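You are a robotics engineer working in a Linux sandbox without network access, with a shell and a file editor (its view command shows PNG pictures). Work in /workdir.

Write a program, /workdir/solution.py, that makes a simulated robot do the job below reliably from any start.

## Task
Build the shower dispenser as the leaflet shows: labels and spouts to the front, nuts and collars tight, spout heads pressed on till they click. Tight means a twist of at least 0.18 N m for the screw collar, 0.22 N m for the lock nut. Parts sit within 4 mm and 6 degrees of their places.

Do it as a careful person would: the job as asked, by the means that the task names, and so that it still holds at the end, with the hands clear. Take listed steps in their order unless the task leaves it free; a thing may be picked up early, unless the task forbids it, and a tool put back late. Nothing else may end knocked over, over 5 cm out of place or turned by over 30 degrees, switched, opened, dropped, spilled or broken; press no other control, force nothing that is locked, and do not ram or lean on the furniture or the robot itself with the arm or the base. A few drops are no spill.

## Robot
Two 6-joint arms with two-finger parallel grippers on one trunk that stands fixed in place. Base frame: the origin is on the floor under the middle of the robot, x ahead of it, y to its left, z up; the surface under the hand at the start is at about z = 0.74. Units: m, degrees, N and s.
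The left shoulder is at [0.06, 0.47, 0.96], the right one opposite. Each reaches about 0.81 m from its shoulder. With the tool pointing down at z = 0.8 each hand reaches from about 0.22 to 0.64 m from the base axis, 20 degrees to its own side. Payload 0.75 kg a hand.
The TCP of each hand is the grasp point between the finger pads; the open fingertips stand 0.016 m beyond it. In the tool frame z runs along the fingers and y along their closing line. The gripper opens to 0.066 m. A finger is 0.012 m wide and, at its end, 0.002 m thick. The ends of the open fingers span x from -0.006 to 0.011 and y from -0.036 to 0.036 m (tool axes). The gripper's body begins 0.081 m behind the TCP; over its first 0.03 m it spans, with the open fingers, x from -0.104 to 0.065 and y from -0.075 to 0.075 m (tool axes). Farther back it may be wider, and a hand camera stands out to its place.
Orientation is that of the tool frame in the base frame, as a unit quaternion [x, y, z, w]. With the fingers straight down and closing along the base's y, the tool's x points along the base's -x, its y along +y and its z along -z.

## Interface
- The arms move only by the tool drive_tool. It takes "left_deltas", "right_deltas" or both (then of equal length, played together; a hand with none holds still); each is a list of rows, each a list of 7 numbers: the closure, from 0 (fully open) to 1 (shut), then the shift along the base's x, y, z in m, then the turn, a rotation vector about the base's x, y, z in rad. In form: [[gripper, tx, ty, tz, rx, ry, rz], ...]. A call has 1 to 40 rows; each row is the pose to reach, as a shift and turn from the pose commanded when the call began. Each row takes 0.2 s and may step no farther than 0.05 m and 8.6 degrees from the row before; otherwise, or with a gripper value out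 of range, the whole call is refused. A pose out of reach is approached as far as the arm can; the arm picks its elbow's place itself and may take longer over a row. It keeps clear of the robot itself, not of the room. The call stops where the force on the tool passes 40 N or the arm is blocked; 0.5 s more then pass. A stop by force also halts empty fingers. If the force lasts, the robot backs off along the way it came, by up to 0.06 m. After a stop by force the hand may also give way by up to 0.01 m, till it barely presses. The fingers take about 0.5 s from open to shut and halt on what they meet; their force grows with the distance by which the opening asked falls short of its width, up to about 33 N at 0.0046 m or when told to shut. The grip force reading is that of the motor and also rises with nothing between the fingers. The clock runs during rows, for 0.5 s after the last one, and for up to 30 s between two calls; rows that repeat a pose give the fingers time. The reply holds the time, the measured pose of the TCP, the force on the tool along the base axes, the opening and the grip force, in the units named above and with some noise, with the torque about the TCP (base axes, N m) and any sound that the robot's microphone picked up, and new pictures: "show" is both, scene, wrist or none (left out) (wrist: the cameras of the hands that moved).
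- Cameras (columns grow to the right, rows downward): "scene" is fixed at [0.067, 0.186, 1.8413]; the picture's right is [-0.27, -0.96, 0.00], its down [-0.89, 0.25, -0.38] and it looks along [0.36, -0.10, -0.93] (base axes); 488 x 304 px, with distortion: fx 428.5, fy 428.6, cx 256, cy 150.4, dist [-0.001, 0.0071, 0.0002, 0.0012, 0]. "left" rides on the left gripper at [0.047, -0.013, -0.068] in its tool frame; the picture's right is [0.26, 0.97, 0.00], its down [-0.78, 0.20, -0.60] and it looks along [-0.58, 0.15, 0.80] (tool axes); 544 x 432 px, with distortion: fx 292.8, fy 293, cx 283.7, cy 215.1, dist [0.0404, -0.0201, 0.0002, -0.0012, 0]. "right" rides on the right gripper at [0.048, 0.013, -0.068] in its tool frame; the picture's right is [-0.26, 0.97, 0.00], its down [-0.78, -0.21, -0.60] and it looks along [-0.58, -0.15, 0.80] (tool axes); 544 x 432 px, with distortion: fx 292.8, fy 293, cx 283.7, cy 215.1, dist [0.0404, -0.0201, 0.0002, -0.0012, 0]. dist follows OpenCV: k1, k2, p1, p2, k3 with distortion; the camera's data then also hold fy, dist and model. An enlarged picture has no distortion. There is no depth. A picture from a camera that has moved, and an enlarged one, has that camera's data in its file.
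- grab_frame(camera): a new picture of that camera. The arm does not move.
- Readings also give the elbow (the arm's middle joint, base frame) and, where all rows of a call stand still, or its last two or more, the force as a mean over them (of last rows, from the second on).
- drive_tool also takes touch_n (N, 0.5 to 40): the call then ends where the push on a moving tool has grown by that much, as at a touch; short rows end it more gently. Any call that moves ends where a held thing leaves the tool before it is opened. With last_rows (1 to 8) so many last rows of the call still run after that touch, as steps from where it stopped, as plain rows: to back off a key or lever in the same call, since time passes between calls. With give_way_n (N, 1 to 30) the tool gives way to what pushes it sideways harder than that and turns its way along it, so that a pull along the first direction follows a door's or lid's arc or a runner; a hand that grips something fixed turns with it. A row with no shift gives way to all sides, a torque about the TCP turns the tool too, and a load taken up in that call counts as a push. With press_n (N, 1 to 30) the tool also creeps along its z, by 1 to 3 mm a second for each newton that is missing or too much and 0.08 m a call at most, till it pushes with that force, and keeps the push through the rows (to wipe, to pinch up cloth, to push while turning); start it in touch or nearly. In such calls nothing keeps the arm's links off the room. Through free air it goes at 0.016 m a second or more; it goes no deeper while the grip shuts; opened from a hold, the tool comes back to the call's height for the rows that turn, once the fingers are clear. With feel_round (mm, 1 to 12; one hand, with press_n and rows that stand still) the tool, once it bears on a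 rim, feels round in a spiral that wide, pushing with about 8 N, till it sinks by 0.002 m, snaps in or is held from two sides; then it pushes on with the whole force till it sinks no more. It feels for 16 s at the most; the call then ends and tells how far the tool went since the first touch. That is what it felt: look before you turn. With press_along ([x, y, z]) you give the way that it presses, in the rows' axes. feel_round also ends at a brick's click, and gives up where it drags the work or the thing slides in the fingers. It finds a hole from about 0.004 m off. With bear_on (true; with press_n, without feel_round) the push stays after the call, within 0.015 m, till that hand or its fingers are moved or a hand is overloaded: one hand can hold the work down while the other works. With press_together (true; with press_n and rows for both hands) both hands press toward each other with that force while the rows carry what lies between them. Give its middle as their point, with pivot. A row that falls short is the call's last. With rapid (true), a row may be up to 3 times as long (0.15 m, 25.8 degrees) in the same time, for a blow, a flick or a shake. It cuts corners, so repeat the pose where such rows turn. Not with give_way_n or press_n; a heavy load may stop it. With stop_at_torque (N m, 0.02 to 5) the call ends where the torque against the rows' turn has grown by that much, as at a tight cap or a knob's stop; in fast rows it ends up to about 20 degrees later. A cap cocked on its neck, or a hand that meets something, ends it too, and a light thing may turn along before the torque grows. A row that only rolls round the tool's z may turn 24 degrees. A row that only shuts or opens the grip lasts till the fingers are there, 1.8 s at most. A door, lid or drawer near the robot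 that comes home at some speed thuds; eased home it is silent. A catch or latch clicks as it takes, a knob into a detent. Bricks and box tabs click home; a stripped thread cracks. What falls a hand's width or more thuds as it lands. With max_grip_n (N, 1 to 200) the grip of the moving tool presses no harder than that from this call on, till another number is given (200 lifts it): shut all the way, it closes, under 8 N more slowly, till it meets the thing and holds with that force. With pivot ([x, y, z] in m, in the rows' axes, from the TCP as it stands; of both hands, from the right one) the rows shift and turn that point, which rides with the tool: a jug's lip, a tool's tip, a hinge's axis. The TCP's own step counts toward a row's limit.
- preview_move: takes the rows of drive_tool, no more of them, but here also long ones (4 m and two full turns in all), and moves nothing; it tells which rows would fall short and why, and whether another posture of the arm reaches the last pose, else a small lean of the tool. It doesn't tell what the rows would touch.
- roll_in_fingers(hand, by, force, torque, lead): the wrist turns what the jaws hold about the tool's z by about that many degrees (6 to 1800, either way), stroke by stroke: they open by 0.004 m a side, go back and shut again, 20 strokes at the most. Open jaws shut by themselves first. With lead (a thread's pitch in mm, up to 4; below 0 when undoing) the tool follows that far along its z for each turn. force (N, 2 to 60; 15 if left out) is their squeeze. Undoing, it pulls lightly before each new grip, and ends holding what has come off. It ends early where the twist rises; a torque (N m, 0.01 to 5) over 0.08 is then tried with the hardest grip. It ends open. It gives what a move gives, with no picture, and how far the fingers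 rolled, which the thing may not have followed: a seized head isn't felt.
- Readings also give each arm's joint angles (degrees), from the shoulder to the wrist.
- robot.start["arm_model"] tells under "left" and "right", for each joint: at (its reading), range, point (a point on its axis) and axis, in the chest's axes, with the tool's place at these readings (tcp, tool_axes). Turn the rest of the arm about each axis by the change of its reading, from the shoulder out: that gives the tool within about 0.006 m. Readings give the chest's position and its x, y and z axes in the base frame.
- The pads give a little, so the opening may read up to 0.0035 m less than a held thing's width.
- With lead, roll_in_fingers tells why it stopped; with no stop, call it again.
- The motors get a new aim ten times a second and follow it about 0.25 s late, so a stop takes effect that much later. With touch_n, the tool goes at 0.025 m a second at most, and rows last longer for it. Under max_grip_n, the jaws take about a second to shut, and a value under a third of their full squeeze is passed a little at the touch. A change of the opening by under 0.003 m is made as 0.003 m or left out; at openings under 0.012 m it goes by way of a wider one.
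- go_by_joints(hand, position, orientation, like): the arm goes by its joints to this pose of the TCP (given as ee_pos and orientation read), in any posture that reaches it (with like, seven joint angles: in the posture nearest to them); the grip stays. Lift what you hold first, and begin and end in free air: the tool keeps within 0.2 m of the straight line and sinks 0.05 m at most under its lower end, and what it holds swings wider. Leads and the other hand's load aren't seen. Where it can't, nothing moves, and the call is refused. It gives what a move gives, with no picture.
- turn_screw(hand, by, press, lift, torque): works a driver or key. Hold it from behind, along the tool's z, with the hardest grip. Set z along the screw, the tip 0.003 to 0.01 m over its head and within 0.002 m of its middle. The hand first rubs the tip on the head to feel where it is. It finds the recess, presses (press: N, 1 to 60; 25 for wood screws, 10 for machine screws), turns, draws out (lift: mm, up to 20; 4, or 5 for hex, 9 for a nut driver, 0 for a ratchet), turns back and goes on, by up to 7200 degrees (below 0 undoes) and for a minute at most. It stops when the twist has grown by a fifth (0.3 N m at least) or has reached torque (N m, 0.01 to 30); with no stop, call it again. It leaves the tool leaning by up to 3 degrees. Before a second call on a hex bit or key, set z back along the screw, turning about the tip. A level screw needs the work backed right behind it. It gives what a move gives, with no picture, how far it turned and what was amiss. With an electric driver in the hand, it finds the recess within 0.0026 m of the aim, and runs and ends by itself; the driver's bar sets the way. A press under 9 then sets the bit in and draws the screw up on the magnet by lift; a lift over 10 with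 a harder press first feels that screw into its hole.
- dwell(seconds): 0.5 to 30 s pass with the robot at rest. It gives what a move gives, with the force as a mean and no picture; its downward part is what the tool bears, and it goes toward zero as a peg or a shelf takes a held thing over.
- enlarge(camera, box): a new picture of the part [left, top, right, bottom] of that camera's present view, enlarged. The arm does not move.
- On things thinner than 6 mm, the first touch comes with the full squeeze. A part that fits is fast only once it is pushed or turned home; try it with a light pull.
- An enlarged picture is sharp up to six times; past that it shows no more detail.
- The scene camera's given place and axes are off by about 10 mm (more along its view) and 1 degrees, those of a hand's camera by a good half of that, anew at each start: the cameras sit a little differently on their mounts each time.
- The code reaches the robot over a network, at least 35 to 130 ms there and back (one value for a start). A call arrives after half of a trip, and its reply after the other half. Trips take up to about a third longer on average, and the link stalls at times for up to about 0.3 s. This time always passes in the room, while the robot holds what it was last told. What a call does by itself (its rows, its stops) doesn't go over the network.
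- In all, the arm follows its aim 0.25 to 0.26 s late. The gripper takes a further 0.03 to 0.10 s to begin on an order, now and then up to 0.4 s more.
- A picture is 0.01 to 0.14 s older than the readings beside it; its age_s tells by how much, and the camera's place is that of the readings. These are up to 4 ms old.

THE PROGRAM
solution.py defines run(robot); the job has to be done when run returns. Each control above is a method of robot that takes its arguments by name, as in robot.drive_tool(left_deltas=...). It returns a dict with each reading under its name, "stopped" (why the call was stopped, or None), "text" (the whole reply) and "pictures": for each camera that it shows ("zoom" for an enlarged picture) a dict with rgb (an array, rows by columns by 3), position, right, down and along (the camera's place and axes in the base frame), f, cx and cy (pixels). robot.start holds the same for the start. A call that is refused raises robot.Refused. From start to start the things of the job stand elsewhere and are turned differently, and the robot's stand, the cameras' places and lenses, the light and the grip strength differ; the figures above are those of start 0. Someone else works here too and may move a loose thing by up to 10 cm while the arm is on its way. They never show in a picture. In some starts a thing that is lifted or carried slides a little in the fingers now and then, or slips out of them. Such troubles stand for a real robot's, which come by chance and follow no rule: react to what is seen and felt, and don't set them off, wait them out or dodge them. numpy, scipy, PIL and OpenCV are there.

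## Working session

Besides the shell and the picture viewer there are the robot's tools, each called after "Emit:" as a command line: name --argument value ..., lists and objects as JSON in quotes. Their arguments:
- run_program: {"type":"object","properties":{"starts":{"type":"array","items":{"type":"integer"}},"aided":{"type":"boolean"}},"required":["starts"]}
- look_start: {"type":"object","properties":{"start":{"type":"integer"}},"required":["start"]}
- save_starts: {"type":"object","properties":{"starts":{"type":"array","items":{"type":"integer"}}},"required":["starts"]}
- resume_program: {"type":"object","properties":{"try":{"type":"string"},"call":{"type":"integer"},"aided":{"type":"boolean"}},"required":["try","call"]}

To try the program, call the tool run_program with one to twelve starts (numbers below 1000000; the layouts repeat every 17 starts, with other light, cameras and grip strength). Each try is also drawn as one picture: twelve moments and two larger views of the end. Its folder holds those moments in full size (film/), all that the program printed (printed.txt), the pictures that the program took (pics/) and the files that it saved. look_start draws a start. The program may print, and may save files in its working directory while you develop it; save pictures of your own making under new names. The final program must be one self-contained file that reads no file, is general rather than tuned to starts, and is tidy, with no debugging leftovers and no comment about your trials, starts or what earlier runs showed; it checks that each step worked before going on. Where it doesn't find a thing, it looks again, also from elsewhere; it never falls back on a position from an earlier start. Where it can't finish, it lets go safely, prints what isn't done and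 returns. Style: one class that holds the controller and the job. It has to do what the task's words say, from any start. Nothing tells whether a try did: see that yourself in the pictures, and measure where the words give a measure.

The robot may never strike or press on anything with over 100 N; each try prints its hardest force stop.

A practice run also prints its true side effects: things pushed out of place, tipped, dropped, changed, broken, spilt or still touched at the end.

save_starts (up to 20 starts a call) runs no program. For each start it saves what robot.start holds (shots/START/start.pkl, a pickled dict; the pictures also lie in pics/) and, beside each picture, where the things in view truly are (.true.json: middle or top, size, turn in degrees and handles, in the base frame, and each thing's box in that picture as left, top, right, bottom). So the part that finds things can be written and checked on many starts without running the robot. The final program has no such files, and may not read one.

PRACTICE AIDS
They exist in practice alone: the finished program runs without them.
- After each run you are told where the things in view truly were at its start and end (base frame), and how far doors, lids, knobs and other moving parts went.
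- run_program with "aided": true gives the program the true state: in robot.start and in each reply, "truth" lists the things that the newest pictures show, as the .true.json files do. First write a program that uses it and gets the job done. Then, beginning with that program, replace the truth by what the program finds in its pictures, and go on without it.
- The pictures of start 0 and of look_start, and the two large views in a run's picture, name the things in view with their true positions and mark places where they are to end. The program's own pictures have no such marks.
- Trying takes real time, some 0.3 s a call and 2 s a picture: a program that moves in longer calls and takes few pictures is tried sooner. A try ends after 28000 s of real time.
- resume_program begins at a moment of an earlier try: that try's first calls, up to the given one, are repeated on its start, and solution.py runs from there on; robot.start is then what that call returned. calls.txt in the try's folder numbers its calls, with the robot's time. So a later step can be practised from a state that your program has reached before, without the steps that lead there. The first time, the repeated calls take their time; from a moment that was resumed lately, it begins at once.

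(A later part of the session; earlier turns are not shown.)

```bash
cd /workdir; cat src/m_job.py; cat src/l_stock.py
```

```text
    # ------------------------------------------------------------ the job

    def seat(self, x, y, z, depth, rise=0.0, short=0.0):
        """A place on the base, given in millimetres."""
        return berth(self.base @ frame(np.array([x, y, z]) * MM), depth * MM, rise * MM, short * MM)

    def leaflet_steps(self):
        """The leaflet's steps in their order; each lists sorts of part with their seats."""
        return [[(PAN, self.seat(-80.1, 0, 6, 6, short=1.6))],
                [(GRID, self.seat(-80.1, 0, 10, 14))],
                [(sort, self.seat(-42, y, 22, 14)) for sort, y in zip(SIGNS, POCKETS)][::-1],
                [(sort, self.seat(0, y, 6, 30)) for sort, y in zip(FLASKS, POCKETS)][::-1],
                [(YOKE, self.seat(0, 0, 112.3, 25))],
                [(NUT, self.seat(0, y, 116.3, 9.5, 4.5)) for y in POSTS],
                [(PUMP, self.seat(0, y, 18.4, 119)) for y in POCKETS],
                [(COLLAR, self.seat(0, y, 124, 46.3, 6.2)) for y in POCKETS],
                [(HEAD, self.seat(0, y, 160.3, 10.5, 4.7)) for y in POCKETS]]

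    def sits(self, part, seat):
        """Whether a part was last seen well within the tolerances of its seat."""
        miss = gap(seat.pose, part.pose)
        return (norm(miss[:3]) < 3.5 * MM and norm(miss[3:5]) < 4 * DEG
                and (part.sort.period < 90 or abs(wrap(miss[5], part.sort.period * DEG)) < 4 * DEG))

    def tenants(self, seat):
        """The parts that stand in a seat without being done."""
        return [one for one in self.things if one.sort and not one.home and norm((one.pose - seat.pose)[:3, 3]) < 0.015]

    def clearing_leg(self):
        """A leg that brings out a small part which the dispenser would wall in as it grows."""
        ghost, legs = thing("the dispenser to be", ASSEMBLY, self.base), []

        def room(place):
            return distances(ASSEMBLY, apply(inverse(self.base), place.pose[None, :3, 3]))[0]

        for part in self.parts(NUT, COLLAR, HEAD):
            if room(part) < 0.15 and not self.parts(YOKE)[0].home:
                self.unknown = [ghost]
                walled_in = all(option[0] > 5 for option in self.grasp_options(part, part, WIDE_SLACK).values())
                self.unknown = []
                if walled_in:
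                    rests = [rest for rest in self.table_rests(part) if room(rest) > 0.15]
                    rests.sort(key=lambda rest: norm((rest.pose - part.pose)[:2, 3]))
                    legs += [self.plan_leg(part, rest, []) for rest in rests[:12:2]]
        return cheapest(legs)

    def next_leg(self, step, last):
        """The next leg for the first open seat of a step that a grasp is found for; the last part moved comes first."""
        leg = self.clearing_leg()
        for sort, seat in step:
            if leg.cost < np.inf or seat.filled:
                continue
            rests = [rest for _, rest in step if not rest.filled]
            rests += [slot for slot in self.slots if slot.depth == sort.depth]
            rests = [rest for rest in rests if not (rest is seat or self.tenants(rest))] if sort.depth else None
            if sort is YOKE:
                rests = [self.seat(0, y, 137, 0) for y in (-36, 36)]
            parts = [part for part in self.tenants(seat) or self.things if part.sort is sort and not part.home]
            for chosen in ([part for part in parts if part is last], parts):
                if leg.cost == np.inf:
                    leg = cheapest([self.plan_leg(part, seat, rests) for part in chosen])
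        return leg

    def try_leg(self, leg, step):
        """Carry a part and check how it sits; where that does not work out, free the hand and find the part again."""
        part, origin = leg.part, berth(leg.part.pose, leg.part.depth)
        seated = leg.final and any(seat is leg.place for _, seat in step)
        try:
            if not self.approach(leg):
                print("Planning anew: the %s is turned another way." % part.name)
                return
            self.carry(leg)
            if seated and part.name.endswith("flask"):
                part.faces = np.clip(part.faces, -0.2, 0.1)
                self.read_label(part, [])
            elif part.name.endswith("sign") and part.share < 0.57:
                self.read_sign(part)
            part.home = leg.place.filled = seated and self.sits(part, leg.place)
        except RuntimeError as trouble:
            print("Starting over: %s." % trouble)
            self.free_hand(leg.hand, leg.way, [origin, leg.place])
            self.find_again(part, [origin, leg.place])
            if any(norm((part.pose - place.pose)[:2, 3]) < 0.015 for place in (origin, leg.place)):
                part.failures.append(leg.key)

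    def do_step(self, step):
        """Fill a step's seats."""
        leg, sorts = cheapest([]), [sort for sort, _ in step]
        for _ in range(8 + 6 * len(step)):
            leg = self.next_leg(step, leg.part)
            if leg.part:
                self.try_leg(leg, step)
            else:
                print("Looking again: no grasp is found.")
                for part in [one for one in self.things if any(one.sort is sort for sort in sorts) and not one.home]:
                    self.find_again(part, [berth(part.pose, part.depth)])
            if all(seat.filled for _, seat in step):
                return
        raise RuntimeError("the tries at this step are used up")

    def free_hand(self, hand, way, places):
        """Draw the load out of any of these places and set it down: in the first one, on the table, or where it is."""
        part, stops = self.loads[hand].part if self.loads[hand] else None, 0
        for rest in places[:1] + self.table_rests(part)[:30] if self.holds(hand) else []:
            try:
                for place in places + [rest]:
                    miss = (part.pose - place.pose)[:3, 3]
                    if norm(miss[:2]) < 0.02 and miss[2] < place.depth + HOVER / 2:
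                        self.glide(hand, shifted(self.tool(hand), (place.depth + HOVER - miss[2]) * UP), 8 * MM)
                self.travel(hand, self.tool_for(hand, rest.pose, rest.depth + HOVER))
                self.insert(hand, rest.pose, rest.depth, rest.short, 45 * DEG)
                return self.let_go(hand, way)
            except RuntimeError:
                stops += bool(self.reply["stopped"])
                if stops > 1 or not self.holds(hand):
                    break
        if self.holds(hand):
            with contextlib.suppress(RuntimeError):
                self.lower(hand, shifted(part.pose, (TABLE - part.pose[2, 3]) * UP))
        self.let_go(hand, way)

    def find_again(self, part, places):
        """Look for a part about where it last was: in one of these places or on the table."""
        last = part.pose[:3, 3]
        places = [berth(frame(place.pose[:3, 3], turn_z(yaw_of(part.pose))), place.depth, place.rise)
                  for place in places if norm(place.pose[:2, 3] - last[:2]) < 0.03 and not is_lying(place.pose)]
        self.things = [one for one in self.things if one is not part]
        self.unknown = [thing("anything near", NEAR_LOAD, flat(*last[:2]))]
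        spot = places[0].pose[:3, 3] if places else np.r_[last[:2], TABLE]
        shifts = np.array([(-0.05, 0, 0), (0, 0.04, 0)])
        views = [self.peer(spot + shift, side=unit(UP + 6 * shift)) for shift in shifts]
        self.find(part, views, level_grid(last[:2], (0.16, 0.16), CELL), part.sort.stances, places)
        self.things.append(part)
        self.unknown = []
        if part.name.endswith("flask"):
            part.faces = np.zeros(4)
            self.read_label(part, views)
        elif part.name.endswith("sign"):
            with contextlib.suppress(RuntimeError):
                self.read_sign(part)

    def build(self):
        self.take_stock(self.get_ready())
        self.steps = self.leaflet_steps()
        for step in self.steps:
            self.do_step(step)

    def clear_hands(self):
        """Set down what the hands still hold and draw them away."""
        for hand in HANDS:
            try:
                if self.loads[hand]:
                    self.free_hand(hand, self.loads[hand].way, [])
                self.park(hand)
            except RuntimeError as trouble:
                print("The %s hand is not parked: %s." % (hand, trouble))

    def run(self):
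        try:
            self.build()
        except Exception as trouble:
            print("Giving up: %s." % trouble)
        self.clear_hands()
        left = [sort.name for step in self.steps for sort, seat in step if not seat.filled]
        if left or not self.steps:
            print("Not fitted: %s." % (", ".join(left) or "any of the parts"))
        else:
            print("The dispenser is built.")


def run(robot):
    DispenserJob(robot).run()
    # ------------------------------------------------------------ taking stock

    def survey(self):
        """Pictures of the table's two ends from above; they also tell each camera's colour cast."""
        views = []
        for x, y, lean in ((0.25, 0.5, -12), (0.39, 0.55, 0), (0.52, 0.52, 0), (0.59, 0.4, 18), (0.48, 0.26, 0),
                           (0.36, 0.28, 0), (0.25, 0.26, -15)):
            poses = {hand: frame((x, SIDE[hand] * y, 1.08), tool_axes(0, lean * DEG)) for hand in HANDS}
            self.swing({hand: self.joints_for(hand, pose) for hand, pose in poses.items()})
            views += [self.look(hand) for hand in HANDS]
        grid = level_grid(self.base[:2, 3] - (0.03, 0), (0.22, 0.6), 0.01)
        for hand in HANDS:
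            maps = [from_above(view, grid, TABLE) for view in views if view.hand == hand]
            self.whites[hand] = np.median(np.concatenate([picture[seen] for picture, seen in maps]), 0)
        return views

    def candidates(self, part, views, grid, stances, places):
        """The likeliest poses of a part, on the table or in one of some places, each fitted to its best pictures."""
        others = [one for one in self.things if one is not part]

        def fit_from(score, pose, place):
            part.pose = pose
            spread = [2 * MM, 2 * MM + 0.05 * part.shape.high[1], 0.7 * MM + place.rise / 2, 0.01 * DEG, 0.01 * DEG,
                      yaw_spread(part, 1.3 * MM)]
            fit = self.fit_thing(best_views(views, others, part, 4), part, spread, place.pose)
            fit.worth, fit.depth = score * fit.share * (fit.share > 0.36), place.depth
            return fit

        fits = [fit_from(0.25, shifted(place.pose, place.rise / 2 * UP), place) for place in places]
        for stance in stances:
            yaws = range(0, 360, 24) if part.sort is NUT and is_lying(stance) else [0]
            for score, pose in likely_poses(views, others, grid, part.sort, stance, 3):
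                spots = [berth(pose @ inverse(stance) @ frame(axes=turn_z(yaw * DEG)),
                               part.sort.depth * (stance is stances[0])) for yaw in yaws]
                turned = [fit_from(score, spot.pose @ stance, spot) for spot in spots]
                fits.append(max(turned, key=lambda fit: fit.share))
        return sorted(fits, key=lambda fit: -fit.worth * fit.share)

    def find(self, part, views, grid, stances, places=()):
        """Find a part, at first on a piece of the table; in doubt, look at likely places and at those least seen."""
        for attempt in range(18):
            grid = grid if attempt < 7 else WHOLE_TABLE
            fits = self.candidates(part, views, grid, stances, places)
            if fits[0].worth > max(0.06, 0.13 - 0.01 * attempt):
                part.pose, part.depth = fits[0].pose, fits[0].depth
                return
            if attempt % 2:
                cover = cv2.blur(fuse_level(views, [], grid, TABLE + 0.02)[2], (25, 25))
                cover = cover + self.random.uniform(0, 0.02, cover.shape) + (grid[..., 0] < 0.2)
                spot = np.r_[grid.reshape(-1, 2)[cover.argmin()], TABLE]
            else:
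                spot = apply(fits[attempt // 2 % len(fits)].pose, part.shape.high * UP)
            try:
                views.append(self.peer(spot, choice=1 if attempt else 60))
            except RuntimeError as trouble:
                print("Looking on: %s." % trouble)
        raise RuntimeError("the %s was not found" % part.name)

    def read_label(self, flask, views):
        """Take the face of a flask that most likely bears the label as its front; look at it till that is sure."""
        for _ in range(4):
            side = unit(0.7 * UP - flask.pose[:3, 0])
            views = views or [self.peer(apply(flask.pose, 0.06 * UP), side=side)]
            flask.faces = flask.faces + sum(label_signs(view, self.things, flask) for view in views)
            face, views = flask.faces.argmax(), []
            flask.pose, flask.faces = flask.pose @ frame(axes=turn_z(face * np.pi / 2)), np.roll(flask.faces, -face)
            if flask.faces[0] - flask.faces[1:].max() > 0.2:
                return

    def read_sign(self, sign):
        """Look a sign in the face; the end of a fallen one that bears the pale lettering is taken as its top."""
        side = np.sign(sign.pose[:3, 0] @ (-0.2, 0, 1))
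        view = self.peer(apply(sign.pose, 20 * MM * UP), side=unit(side * sign.pose[:3, 0] + 0.7 * UP))
        self.see_resting(view, sign, tilts=() if is_lying(sign.pose) else SIGN_TILTS)
        top, foot = (apply(sign.pose, np.array([(2.5 * side, y, z) for y in range(-16, 17) for z in heights]) * MM)
                     for heights in ((24, 27), (7, 10)))
        clear = ~np.any([hidden_among(self.things, band, view.camera[:3, 3]) for band in (top, foot)], 0)
        paler = (colours(view, pixels_of(view, foot)) - colours(view, pixels_of(view, top))).mean(1)
        if is_lying(sign.pose) and paler[clear].sum() > 0:
            sign.pose = sign.pose @ frame(34 * MM * UP, turn_y(np.pi))

    def take_stock(self, views):
        """Find the leaflet, every part and the racks that some of them stand in."""
        views = [self.locate_view(view) for view in views + self.survey()]
        behind = level_grid(self.base[:2, 3] + (0.2, 0), (0.16, 0.4), CELL)
        for sort in [LEAFLET] + FLASKS + [PUMP] * 3 + [YOKE, PAN, GRID] + SIGNS + [HEAD] * 3 + [NUT] * 2 + [COLLAR] * 3:
            part = thing(sort.name, sort.shape, None, sort)
            mates = [one for one in self.things if one.depth == sort.depth > 0]
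            grid = level_grid(mates[0].pose[:2, 3], (0.15, 0.15), CELL) if mates else WHOLE_TABLE
            self.find(part, views, behind if sort is LEAFLET else grid, sort.stances[:1])
            self.things.append(part)
        for shape, sorts in ((SIGN_RACK, SIGNS), (PUMP_RACK, [PUMP]), (YOKE_RESTS, [YOKE])):
            parts = self.parts(*sorts)
            places = np.array([part.pose[:2, 3] for part in parts])
            along = np.linalg.svd(places - places.mean(0))[2][0] if len(parts) > 1 else parts[0].pose[:2, 1]
            self.things.append(thing("rack", shape, flat(*places.mean(0), np.arctan2(-along[0], along[1]))))
        self.unknown = []
        self.slots = [berth(part.pose, part.depth) for part in self.things if part.depth]
        for flask in self.parts(*FLASKS):
            self.read_label(flask, views)

    def parts(self, *sorts):
        return [one for sort in sorts for one in self.things if one.sort is sort]
```

```bash
cd /workdir; n=$(grep -n "MARK c19" runs/048_start224/log.txt | head -1 | cut -d: -f1); sed -n "$((n)),$((n+60))p" runs/048_start224/log.txt | cut -c1-260; cat t84.py; cat t89.py
```

```text
== MARK c19 841 real 3115 cpu 222 sim 1677
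CARRY screw collar r g34 lean40 az60>37.5 c12.5 span 30.0 to [  0.  72. 124.]
   fingers {'right': (50, 0.0507, 0.1)}
  fit#99 screw collar rest share 0.43 [-0.65 -1.46  0.16 -0.    0.    0.  ] true-est [-1.8 -2.  -0.6] yaw -2 tilt 0 
   845 glide z33.8 miss [-0.6   0.8   0.16] rot [ 0.17 -0.03  0.05] Fz 4.0 
  fit#100 screw collar rest share 0.50 [ 0.11  0.91 -0.18  0.    0.   -0.  ] true-est [-1.9 -2.8 -0.4] yaw -2 tilt 0 
   847 glide z12.2 miss [-0.76  0.34  0.49] rot [ 0.12  0.04 -0.03] Fz 5.5 
   fingers {'right': (0, 0.033, 32.3)}
   849 glide z12.2 miss [-0.33  0.79 -1.11] rot [ 0.13 -0.25  0.43] Fz -7.1 
  fit#101 screw collar held share 0.79 [-0.27  0.77  0.13 -0.2  -0.17 -0.  ] tilt 0.5 true-est [-1.8 -2.7 -0.4] yaw -2 tilt 0
  fit#102 screw collar held share 0.84 [-0.09 -0.03 -0.18  0.02  0.36  0.  ] tilt 0.3 true-est [ 0.5 -3.2 -1. ] yaw -2 tilt 0
   853 glide z173.3 miss [ 2.04 -1.05  2.19] rot [ 0.03  0.14 -0.36] Fz 4.0 
   854 glide z173.3 miss [-0.12  0.83 -0.21] rot [0.04 0.05 0.03] Fz -2.0 
   855 glide z173.3 miss [ 1.12 -1.17 -2.14] rot [-0.01  0.04  0.11] Fz -0.8 
   856 glide z173.3 miss [0.77 1.03 1.36] rot [ 0.14 -0.21 -0.01] Fz -2.5 
   857 glide* z164.7 miss [-1.01  1.4  -0.24] rot [ 0.07  0.25 -0.09] Fz 3.2 
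   858 glide* z154.4 miss [-0.39 -0.61  1.04] rot [ 0.07  0.31 -0.09] Fz 4.0 
   859 glide* z145.5 miss [-0.49 -0.38  0.57] rot [-0.12  0.18 -0.22] Fz 3.5 
   860 glide* z136.0 miss [0.25 0.28 4.02] rot [ 0.05 -0.18  0.03] Fz 5.6 
   861 glide* z130.1 miss [ 2.36  1.18 10.18] rot [ 0.61 -0.83 -0.03] Fz 8.1 
  TAP 1 stuck 10.0 at [  2.36   1.17   0.76  -0.7  -22.53] true-est [-0.  -4.  -0.4] yaw -2 tilt 1
   862 glide* z145.2 miss [-0.32  0.4  -1.96] rot [0.05 0.52 0.06] Fz -5.2 
  fit#103 screw collar held share 0.73 [-0.04  0.02  0.04  0.    0.06 -0.  ] tilt 0.6 true-est [ 0.5 -3.3 -0.5] yaw -2 tilt 1
   864 glide z145.2 miss [-0.51  0.2  -1.78] rot [-0.09  0.39 -0.04] Fz -1.4 
   865 glide z145.2 miss [-0.72  0.35 -1.78] rot [-0.02  0.46 -0.06] Fz -2.4 
   866 glide z145.2 miss [-0.65  0.51 -0.84] rot [ 0.05  0.4  -0.06] Fz -3.2 
   867 glide* z134.4 miss [1.19 0.93 5.89] rot [ 0.37 -0.72  0.27] Fz 5.5 
   868 glide* z130.3 miss [2.25 1.37 9.92] rot [ 0.54 -1.24  0.31] Fz 7.0 
  TAP 2 stuck 10.0 at [  1.98   1.95   0.77  -1.12 -21.93] true-est [ 0.4 -3.8 -0.4] yaw -2 tilt 1
   869 glide* z145.2 miss [-1.93  1.03  0.43] rot [ 0.04 -0.19  0.39] Fz -3.6 
  fit#104 screw collar held share 0.76 [-0.34 -0.08 -0.06  0.    0.01  0.  ] tilt 0.2 true-est [-0.3 -3.2 -0.7] yaw -6 tilt 0
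   871 glide z145.2 miss [ 0.76 -0.86  0.65] rot [ 0.01 -0.15  0.  ] Fz 0.5 
   872 glide z145.2 miss [-0.11  0.03  0.62] rot [-0.04 -0.25 -0.14] Fz 1.2 
   873 glide* z135.8 miss [-0.54 -0.51  1.47] rot [ 0.16 -0.13  0.04] Fz 3.7 
   874 glide* z127.3 miss [ 0.33 -0.61  3.86] rot [ 0.29 -0.27  0.04] Fz 5.0 
  TAP 3 stuck 1.0 at [  0.06  -1.49   0.33  -0.21 -22.19] true-est [ 0.2 -3.4 -0.3] yaw -7 tilt 0
 INSERTED screw collar taps 3
   tw 29/30 M0.17 w32.6 z3.9 
   fingers {'right': (42, 0.0428, 0.1)}
   878 glide z142.0 miss [-0.45 -0.85 -1.09] rot [-0.05  0.19  0.12] Fz 1.4 
   fingers {'right': (0, 0.033, 14.1)}
   tw 30/30 M0.10 w33.0 z0.2 
   fingers {'right': (42, 0.0422, 0.1)}
   fingers {'right': (0, 0.033, 14.8)}
   tw 30/30 M0.12 w33.0 z0.3 
   fingers {'right': (42, 0.0422, 0.0)}
   fingers {'right': (0, 0.033, 14.9)}
   tw 30/30 M0.06 w33.0 z0.9 
   fingers {'right': (42, 0.0422, 0.1)}
   fingers {'right': (0, 0.0333, 14.9)}
   tw 30/30 M0.21 w33.3 z1.3 
   fingers {'right': (42, 0.0422, 0.2)}
   fingers {'right': (0, 0.0333, 15.5)}
   tw 30/30 M0.10 w33.3 z1.0 
   fingers {'right': (42, 0.0422, 0.1)}
   fingers {'right': (0, 0.0333, 14.0)}
   tw 30/30 M0.12 w33.3 z0.6 
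   fingers {'right': (42, 0.0422, 0.0)}
   fingers {'right': (0, 0.0333, 14.6)}
   tw 30/30 M0.09 w33.3 z0.7 
   fingers {'right': (42, 0.0422, 0.0)}
exec(open('/workdir/an.py').read().split("\nif __name__")[0])
import re
def state(run,call):
    cks=sorted((int(f.split('_')[-1][:-3]),f) for f in _g.glob(f'runs/{run}/c*.ck')); f=[f for c,f in cks if c<=call][-1]
    j=DispenserJob.__new__(DispenserJob); j.__dict__.update(pickle.load(open(f,'rb')))
    for t in j.things:
        if t.sort is not None: t.sort=K[t.sort.name]; t.shape=t.sort.shape
    upgrade(j); return j
if __name__=='__main__':
  n=0; t0=time.time()
  for d in sorted(_g.glob('runs/'+sys.argv[1])):
    run=d.split('/')[-1]; log={int(m[1]):(float(m[2]),m[3]) for m in re.finditer(r'fit#(\d+) [a-z ]+ rest share ([\d.]+).*?(true-est.*)?\n',open(d+'/log.txt').read())}
    for m in data(run)['views']:
        for f in m.get('fits',[]):
            if sys.argv[2] in f[1] and f[0] in log and 1:
                j=state(run,m['call']); v=getview(run,m)
                c=[t for t in j.things if t.name==f[1] and not t.home] or [t for t in j.things if t.name==f[1]]; p=c[0] if 'sign' in f[1] else min(c,key=lambda t:norm((t.pose-f[2])[:3,3])); j.things=[t for t in j.things if t is p or t.name!=f[1] or norm((t.pose-f[2])[:3,3])>.02]; p.pose=f[2]; S=[]; N=[]; ff=j.fit_thing
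                def g(*a): r=ff(*a); S.append(r.count*(r.share-.35)); N.append(r.count); return r
                j.fit_thing=g; n+=1
                try: j.see_resting(v,p,f[5][0],f[5][2])
                except RuntimeError: continue
                a=norm(gap(f[2],p.pose)[3:])/DEG
                if len(S)>1 and (a>9 or max(S[1:])>S[0]+.03*N[0]): print(run[-3:],f[0],'gain %.2f n %d turned %.0f'%((max(S[1:])-S[0])/max(N[0],1),N[0],a),log[f[0]][1])
    _D.clear()
  print(n,'fits',round(time.time()-t0),'s')
exec(open('/workdir/t84.py').read().split("\nif __name__=='__main__':\n  n=0")[0])
for run,c,name in (('047_start144',289,'shampoo sign'),('047_start210',312,'conditioner sign'),('047_start150',343,'shampoo sign')):
    j=state(run,c); p=[t for t in j.things if t.name==name][0]; j.unknown=[]
    seat=[s for k,s in j.steps[0] if k.name==name][0]
    print(run,'ends',{k:round(v[0],1) for k,v in j.grasp_options(p,seat,NARROW_SLACK).items() if k[1]>1})
    print(' starts',{k:round(v[0],1) for k,v in j.grasp_options(p,p,WIDE_SLACK).items()})
    for s in j.slots:
        if s.depth==p.sort.depth: print(' slot',{k:round(v[0],1) for k,v in j.grasp_options(p,s,WIDE_SLACK).items() if k[1]>1})
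```

```bash
cd /workdir; cat src/i_move.py
```

```text
    # ------------------------------------------------------------ finding a way

    def obstacles(self, hand):
        load = self.loads[hand]
        return [one for one in self.things + self.unknown if not load or one is not load.part]

    def room(self, hand, joints):
        """The least room that the arm and its load have at these readings."""
        load = self.loads[hand]
        balls = arm_balls(hand, self.true_joints(hand, joints), load.width if load else self.opening(hand))
        if load:
            outline = shape_balls(load.part.shape, self.tool(hand, joints) @ load.hold)
            balls = np.r_[balls, outline, (outline - (PLATFORM_DOUBT, 0, 0, 0))[outline[:, 0] < 0.21]]
        return clearances(balls, self.obstacles(hand)).min()

    def stretch(self, hand, start, end):
        """Readings from start to end; a load stays upright on the way. None where that cannot be."""
        if not self.loads[hand]:
            return joint_path(hand, start, end)
        first, last = self.tool(hand, start), self.tool(hand, end)
        wrists = [apply(pose, (0, 0, -TOOL_LENGTH)) for pose in (first, last)]
        yaw = yaw_of(last @ inverse(first))
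        rest = rotvec(turn_z(-yaw) @ (last @ inverse(first))[:3, :3])
        for swing in (yaw, yaw - np.sign(yaw) * 2 * np.pi):
            length = max(norm(wrists[1] - wrists[0]) + 0.15 * abs(swing), 0.3 * (abs(swing) + norm(rest)))
            count, path = 1 + int(length / 0.028), [start]
            for share in np.arange(1, count + 1) / count:
                axes = turn_z(share * swing) @ turn(share * rest) @ first[:3, :3]
                wrist = wrists[0] + share * (wrists[1] - wrists[0])
                joints = self.joints_for(hand, frame(wrist + TOOL_LENGTH * axes[:, 2], axes), path[-1])
                if joints is None or abs(joints - path[-1]).max() > 20 * DEG:
                    break
                path.append(joints)
            if len(path) > count and abs(path[-1] - end).max() < 2 * DEG:
                return path[1:-1] + [end]
        return None

    def lifted(self, hand, joints, height, aside=(0, 0, 0), yaw=0.0):
        """The readings with the tool raised to a height, drawn toward the shoulder where it must be."""
        pose = self.tool(hand, joints)
        pose = frame(pose[:3, 3] + aside + max(0.0, height - pose[2, 3]) * UP, turn_z(yaw) @ pose[:3, :3])
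        inward = unit((shoulder_of(hand) - pose[:3, 3]) * (1, 1, 0))
        for pull in np.arange(0, 0.2, 0.01):
            found = self.joints_for(hand, shifted(pose, pull * inward), joints)
            if found is not None and found[2] > 24 * DEG:
                return found
        return None

    def route(self, hand, start, goal, margins=(0.02, 0.012, 0.006), tries=150):
        """A path of readings that keeps clear of everything, by the first margin that it can; None if there is none."""
        ends = [(self.tool(hand, joints), self.room(hand, joints)) for joints in (start, goal)]

        def is_clear(joints, margin):
            pose = self.tool(hand, joints)
            aways = [(norm((pose - end)[:3, 3]) + 0.05 * norm((pose - end)[:3, :3]), room) for end, room in ends]
            return self.room(hand, joints) > min([margin] + [room - 2 * MM + 6 * margin * away for away, room in aways])

        def detours():
            yield []
            for height in np.arange(min(end[2, 3] for end, _ in ends) + 0.04, 1.16, 0.04):
                yield [self.lifted(hand, joints, height) for joints in (start, goal)]
            for _ in range(tries):
                height, aside = self.random.uniform(0.9, 1.2), self.random.normal(0, (0.07, 0.1, 0))
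                middle = self.lifted(hand, (start, goal)[self.random.integers(2)], height, aside, self.random.normal())
                raised = [self.lifted(hand, joints, self.random.uniform(height - 0.15, height))
                          for joints in (start, goal)]
                if self.random.random() < 0.4:
                    back = unit(self.random.normal(-ends[0][0][:3, 2], self.random.uniform(0, 1.5)))
                    drawn_back = shifted(ends[0][0], self.random.uniform(0.03, 0.12) * back)
                    raised[0] = self.joints_for(hand, drawn_back, start)
                yield [raised[0], middle, raised[1]]

        for margin, stops in ((margin, stops) for margin in margins for stops in detours()):
            if any(stop is None for stop in stops) or not all(is_clear(stop, margin) for stop in stops):
                continue
            corners = [start] + stops + [goal]
            pieces = [self.stretch(hand, *pair) for pair in zip(corners, corners[1:])]
            if None in pieces:
                continue
            path = [joints for piece in pieces for joints in piece + piece[-1:]]
            if all(is_clear(joints, margin) and is_clear((joints + before) / 2, margin)
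                   for before, joints in zip([start] + path, path)):
                return path
        return None

    def travel(self, hand, goal):
        """Go round everything to a pose or to joint readings."""
        goal = self.joints_for(hand, goal) if goal.ndim == 2 else goal
        path = None if goal is None else self.route(hand, self.joints[hand], goal)
        if path is None:
            raise RuntimeError("no clear way for the %s arm" % hand)
        if self.drive({hand: path})["stopped"]:
            raise RuntimeError("the %s arm was stopped on its way" % hand)

    def line_to(self, hand, pose, step, start=None):
        """Readings along a straight line to a pose."""
        joints = self.joints[hand] if start is None else start
        first = self.tool(hand, joints)
        move = gap(first, pose)
        count, path = 1 + int(max(norm(move[:3]), 0.3 * norm(move[3:])) / step), []
        for share in np.arange(1, count + 1) / count:
            joints = self.joints_for(hand, first @ nudge(share * move), joints)
            if joints is None:
                raise RuntimeError("out of the %s arm's reach" % hand)
            path.append(joints)
        return path

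    def glide(self, hand, pose, step=0.015, **options):
        path = self.line_to(hand, pose, step)
        return self.drive({hand: path + path[-1:]}, **options)

    def steady(self, hand, pose, point, tolerance, tries=4):
        """Go to a pose again until a point of the tool stands over its place within the tolerance."""
        for _ in range(tries):
            miss = apply(self.tool(hand), point) - apply(pose, point)
            if norm(miss * (1, 1, 0.6)) < tolerance:
                break
            self.glide(hand, pose)

    def park(self, hand):
        if abs(self.joints[hand] - self.park_joints(hand)).max() > 5 * DEG:
            self.travel(hand, self.park_joints(hand))

    # ------------------------------------------------------------ choosing grasps

    def grasp_options(self, part, place, slack, keys=None, quick=False):
        """The cost, the best azimuth and the opening of every grasp that a hand can make on the part at this place."""
        sort, options = part.sort, {}
        near = [one for one in self.things + self.unknown if one is not part and is_near(one, place.pose)]
        near.append(thing(part.name, part.shape, place.pose))
        for hand, (index, way) in itertools.product(HANDS, enumerate(sort.grips)):
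            for lean, azimuth in itertools.product(way.leans, way.azimuths):
                key = (hand, index, lean, azimuth % sort.period)
                if keys is not None and key not in keys or quick and azimuth % 45:
                    continue
                pose = place.pose @ grasp_pose(way, azimuth, lean)
                slant = np.arccos(np.clip(-pose[2, 2], -1, 1)) / DEG
                if slant > 72:
                    continue
                cost, bound = way.cost + (slant / 45) ** 2, options.get(key, (np.inf,))[0]
                steps, shifts = [], [(place.depth + HOVER) * UP, 0, -0.03 * pose[:3, 2], -STAND_OFF * pose[:3, 2]]
                for shift in shifts[:1] if quick else shifts:
                    steps.append(self.joints_for(hand, shifted(pose, shift), steps[0] if steps else None))
                    cost += strain(steps[-1]) / (1 if quick else 3)
                    if cost >= bound:
                        break
                for joints in steps:
                    if not quick and cost < bound:
                        balls = arm_balls(hand, self.true_joints(hand, joints), gape(way, slack))
                        cost += crowding(balls, near) / 2
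                        if pose[0, 3] < 0.34:
                            aimed = arm_balls(hand, joints - slackness(hand, joints)[0], gape(way, slack))
                            cost += crowding(aimed, [self.platform]) / 4
                if cost < bound:
                    options[key] = (cost, azimuth, gape(way, slack))
        return options

    def table_rests(self, part, stance=np.eye(4)):
        """Free places on the table where a part can be set down for another grasp."""
        others = [one for one in self.things if one is not part and one.name != "table"]
        rests = []
        for _ in range(1500):
            x, y = self.base[:2, 3] + self.random.uniform((-0.22, -0.42), (0.1, 0.42))
            pose = flat(x, y, self.random.uniform(-np.pi, np.pi)) @ stance
            if x > 0.22 and clearances(shape_balls(part.shape, pose), others).min() > 0.02:
                rests.append(berth(pose))
        return rests[:160]

    def has_way(self, leg):
        """Whether the part can be carried as the leg plans it."""
        hand, way = leg.hand, leg.way
        ends = [shifted(place.pose @ grasp_pose(way, azimuth, leg.lean), (place.depth + HOVER) * UP)
                for place, azimuth in ((leg.part, leg.azimuth), (leg.place, leg.end_azimuth))]
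        ends = [self.joints_for(hand, pose) for pose in ends]
        hold = inverse(grasp_pose(way, leg.azimuth, leg.lean))
        self.loads[hand] = SimpleNamespace(part=leg.part, width=way.width, hold=hold)
        path = all(end is not None for end in ends) and self.route(hand, *ends, (0.012,), 15)
        self.loads[hand] = None
        return bool(path)

    def plan_leg(self, part, goal, rests=None):
        """The next carry that brings a part toward its goal: straight there, or to a rest on the way.

        Its cost is endless where there is none.
        """
        def legs_between(starts, ends, place):
            return [SimpleNamespace(cost=starts[key][0] + ends[key][0] + mistrust(key, part.failures),
                                    key=key, part=part, hand=key[0], way=part.sort.grips[key[1]], lean=key[2],
                                    azimuth=starts[key][1], gape=starts[key][2], place=place, final=place is goal,
                                    end_azimuth=ends[key][1], span=ends[key][-1])
                    for key in starts if key in ends]

        def relays(rest, quick):
            options = self.grasp_options(part, rest, WIDE_SLACK, starts.keys() | ends.keys(), quick)
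            away = norm((rest.pose - goal.pose)[:2, 3])
            onward = min(cheapest(legs_between(options, ends, goal)).cost, 40 + 50 * away)
            legs = legs_between(starts, options, rest)
            for leg in legs:
                leg.cost += RELAY_COST + onward
            return legs

        def first_with_way(legs):
            return next(filter(self.has_way, sorted(legs, key=lambda leg: leg.cost)[:10]), cheapest([]))

        screwed = part.sort.thread and goal.rise
        ends = self.stroke_options(part, goal) if screwed else self.grasp_options(part, goal, NARROW_SLACK)
        if screwed and is_started(part, goal):
            return cheapest(legs_between(ends, ends, goal))
        starts = self.grasp_options(part, part, WIDE_SLACK)
        for key, (cost, *rest) in self.grasp_options(part, part, NARROW_SLACK).items():
            starts.setdefault(key, (cost + 2, *rest))
        direct = first_with_way(legs_between(starts, ends, goal))
        if not starts or not ends or direct.cost < RELAY_COST + 2:
            return direct
        rests = self.table_rests(part) if rests is None else rests
        if is_lying(part.pose):
            stance = min(part.sort.stances, key=lambda stance: abs(tilt_of(stance) - tilt_of(part.pose)))
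            rests = rests + self.table_rests(part, frame(stance[2, 3] * UP, part.pose[:3, :3]))
        rests = sorted(rests, key=lambda rest: cheapest(relays(rest, True)).cost)
        return cheapest([direct, first_with_way([leg for rest in rests[:12] for leg in relays(rest, False)])])
```

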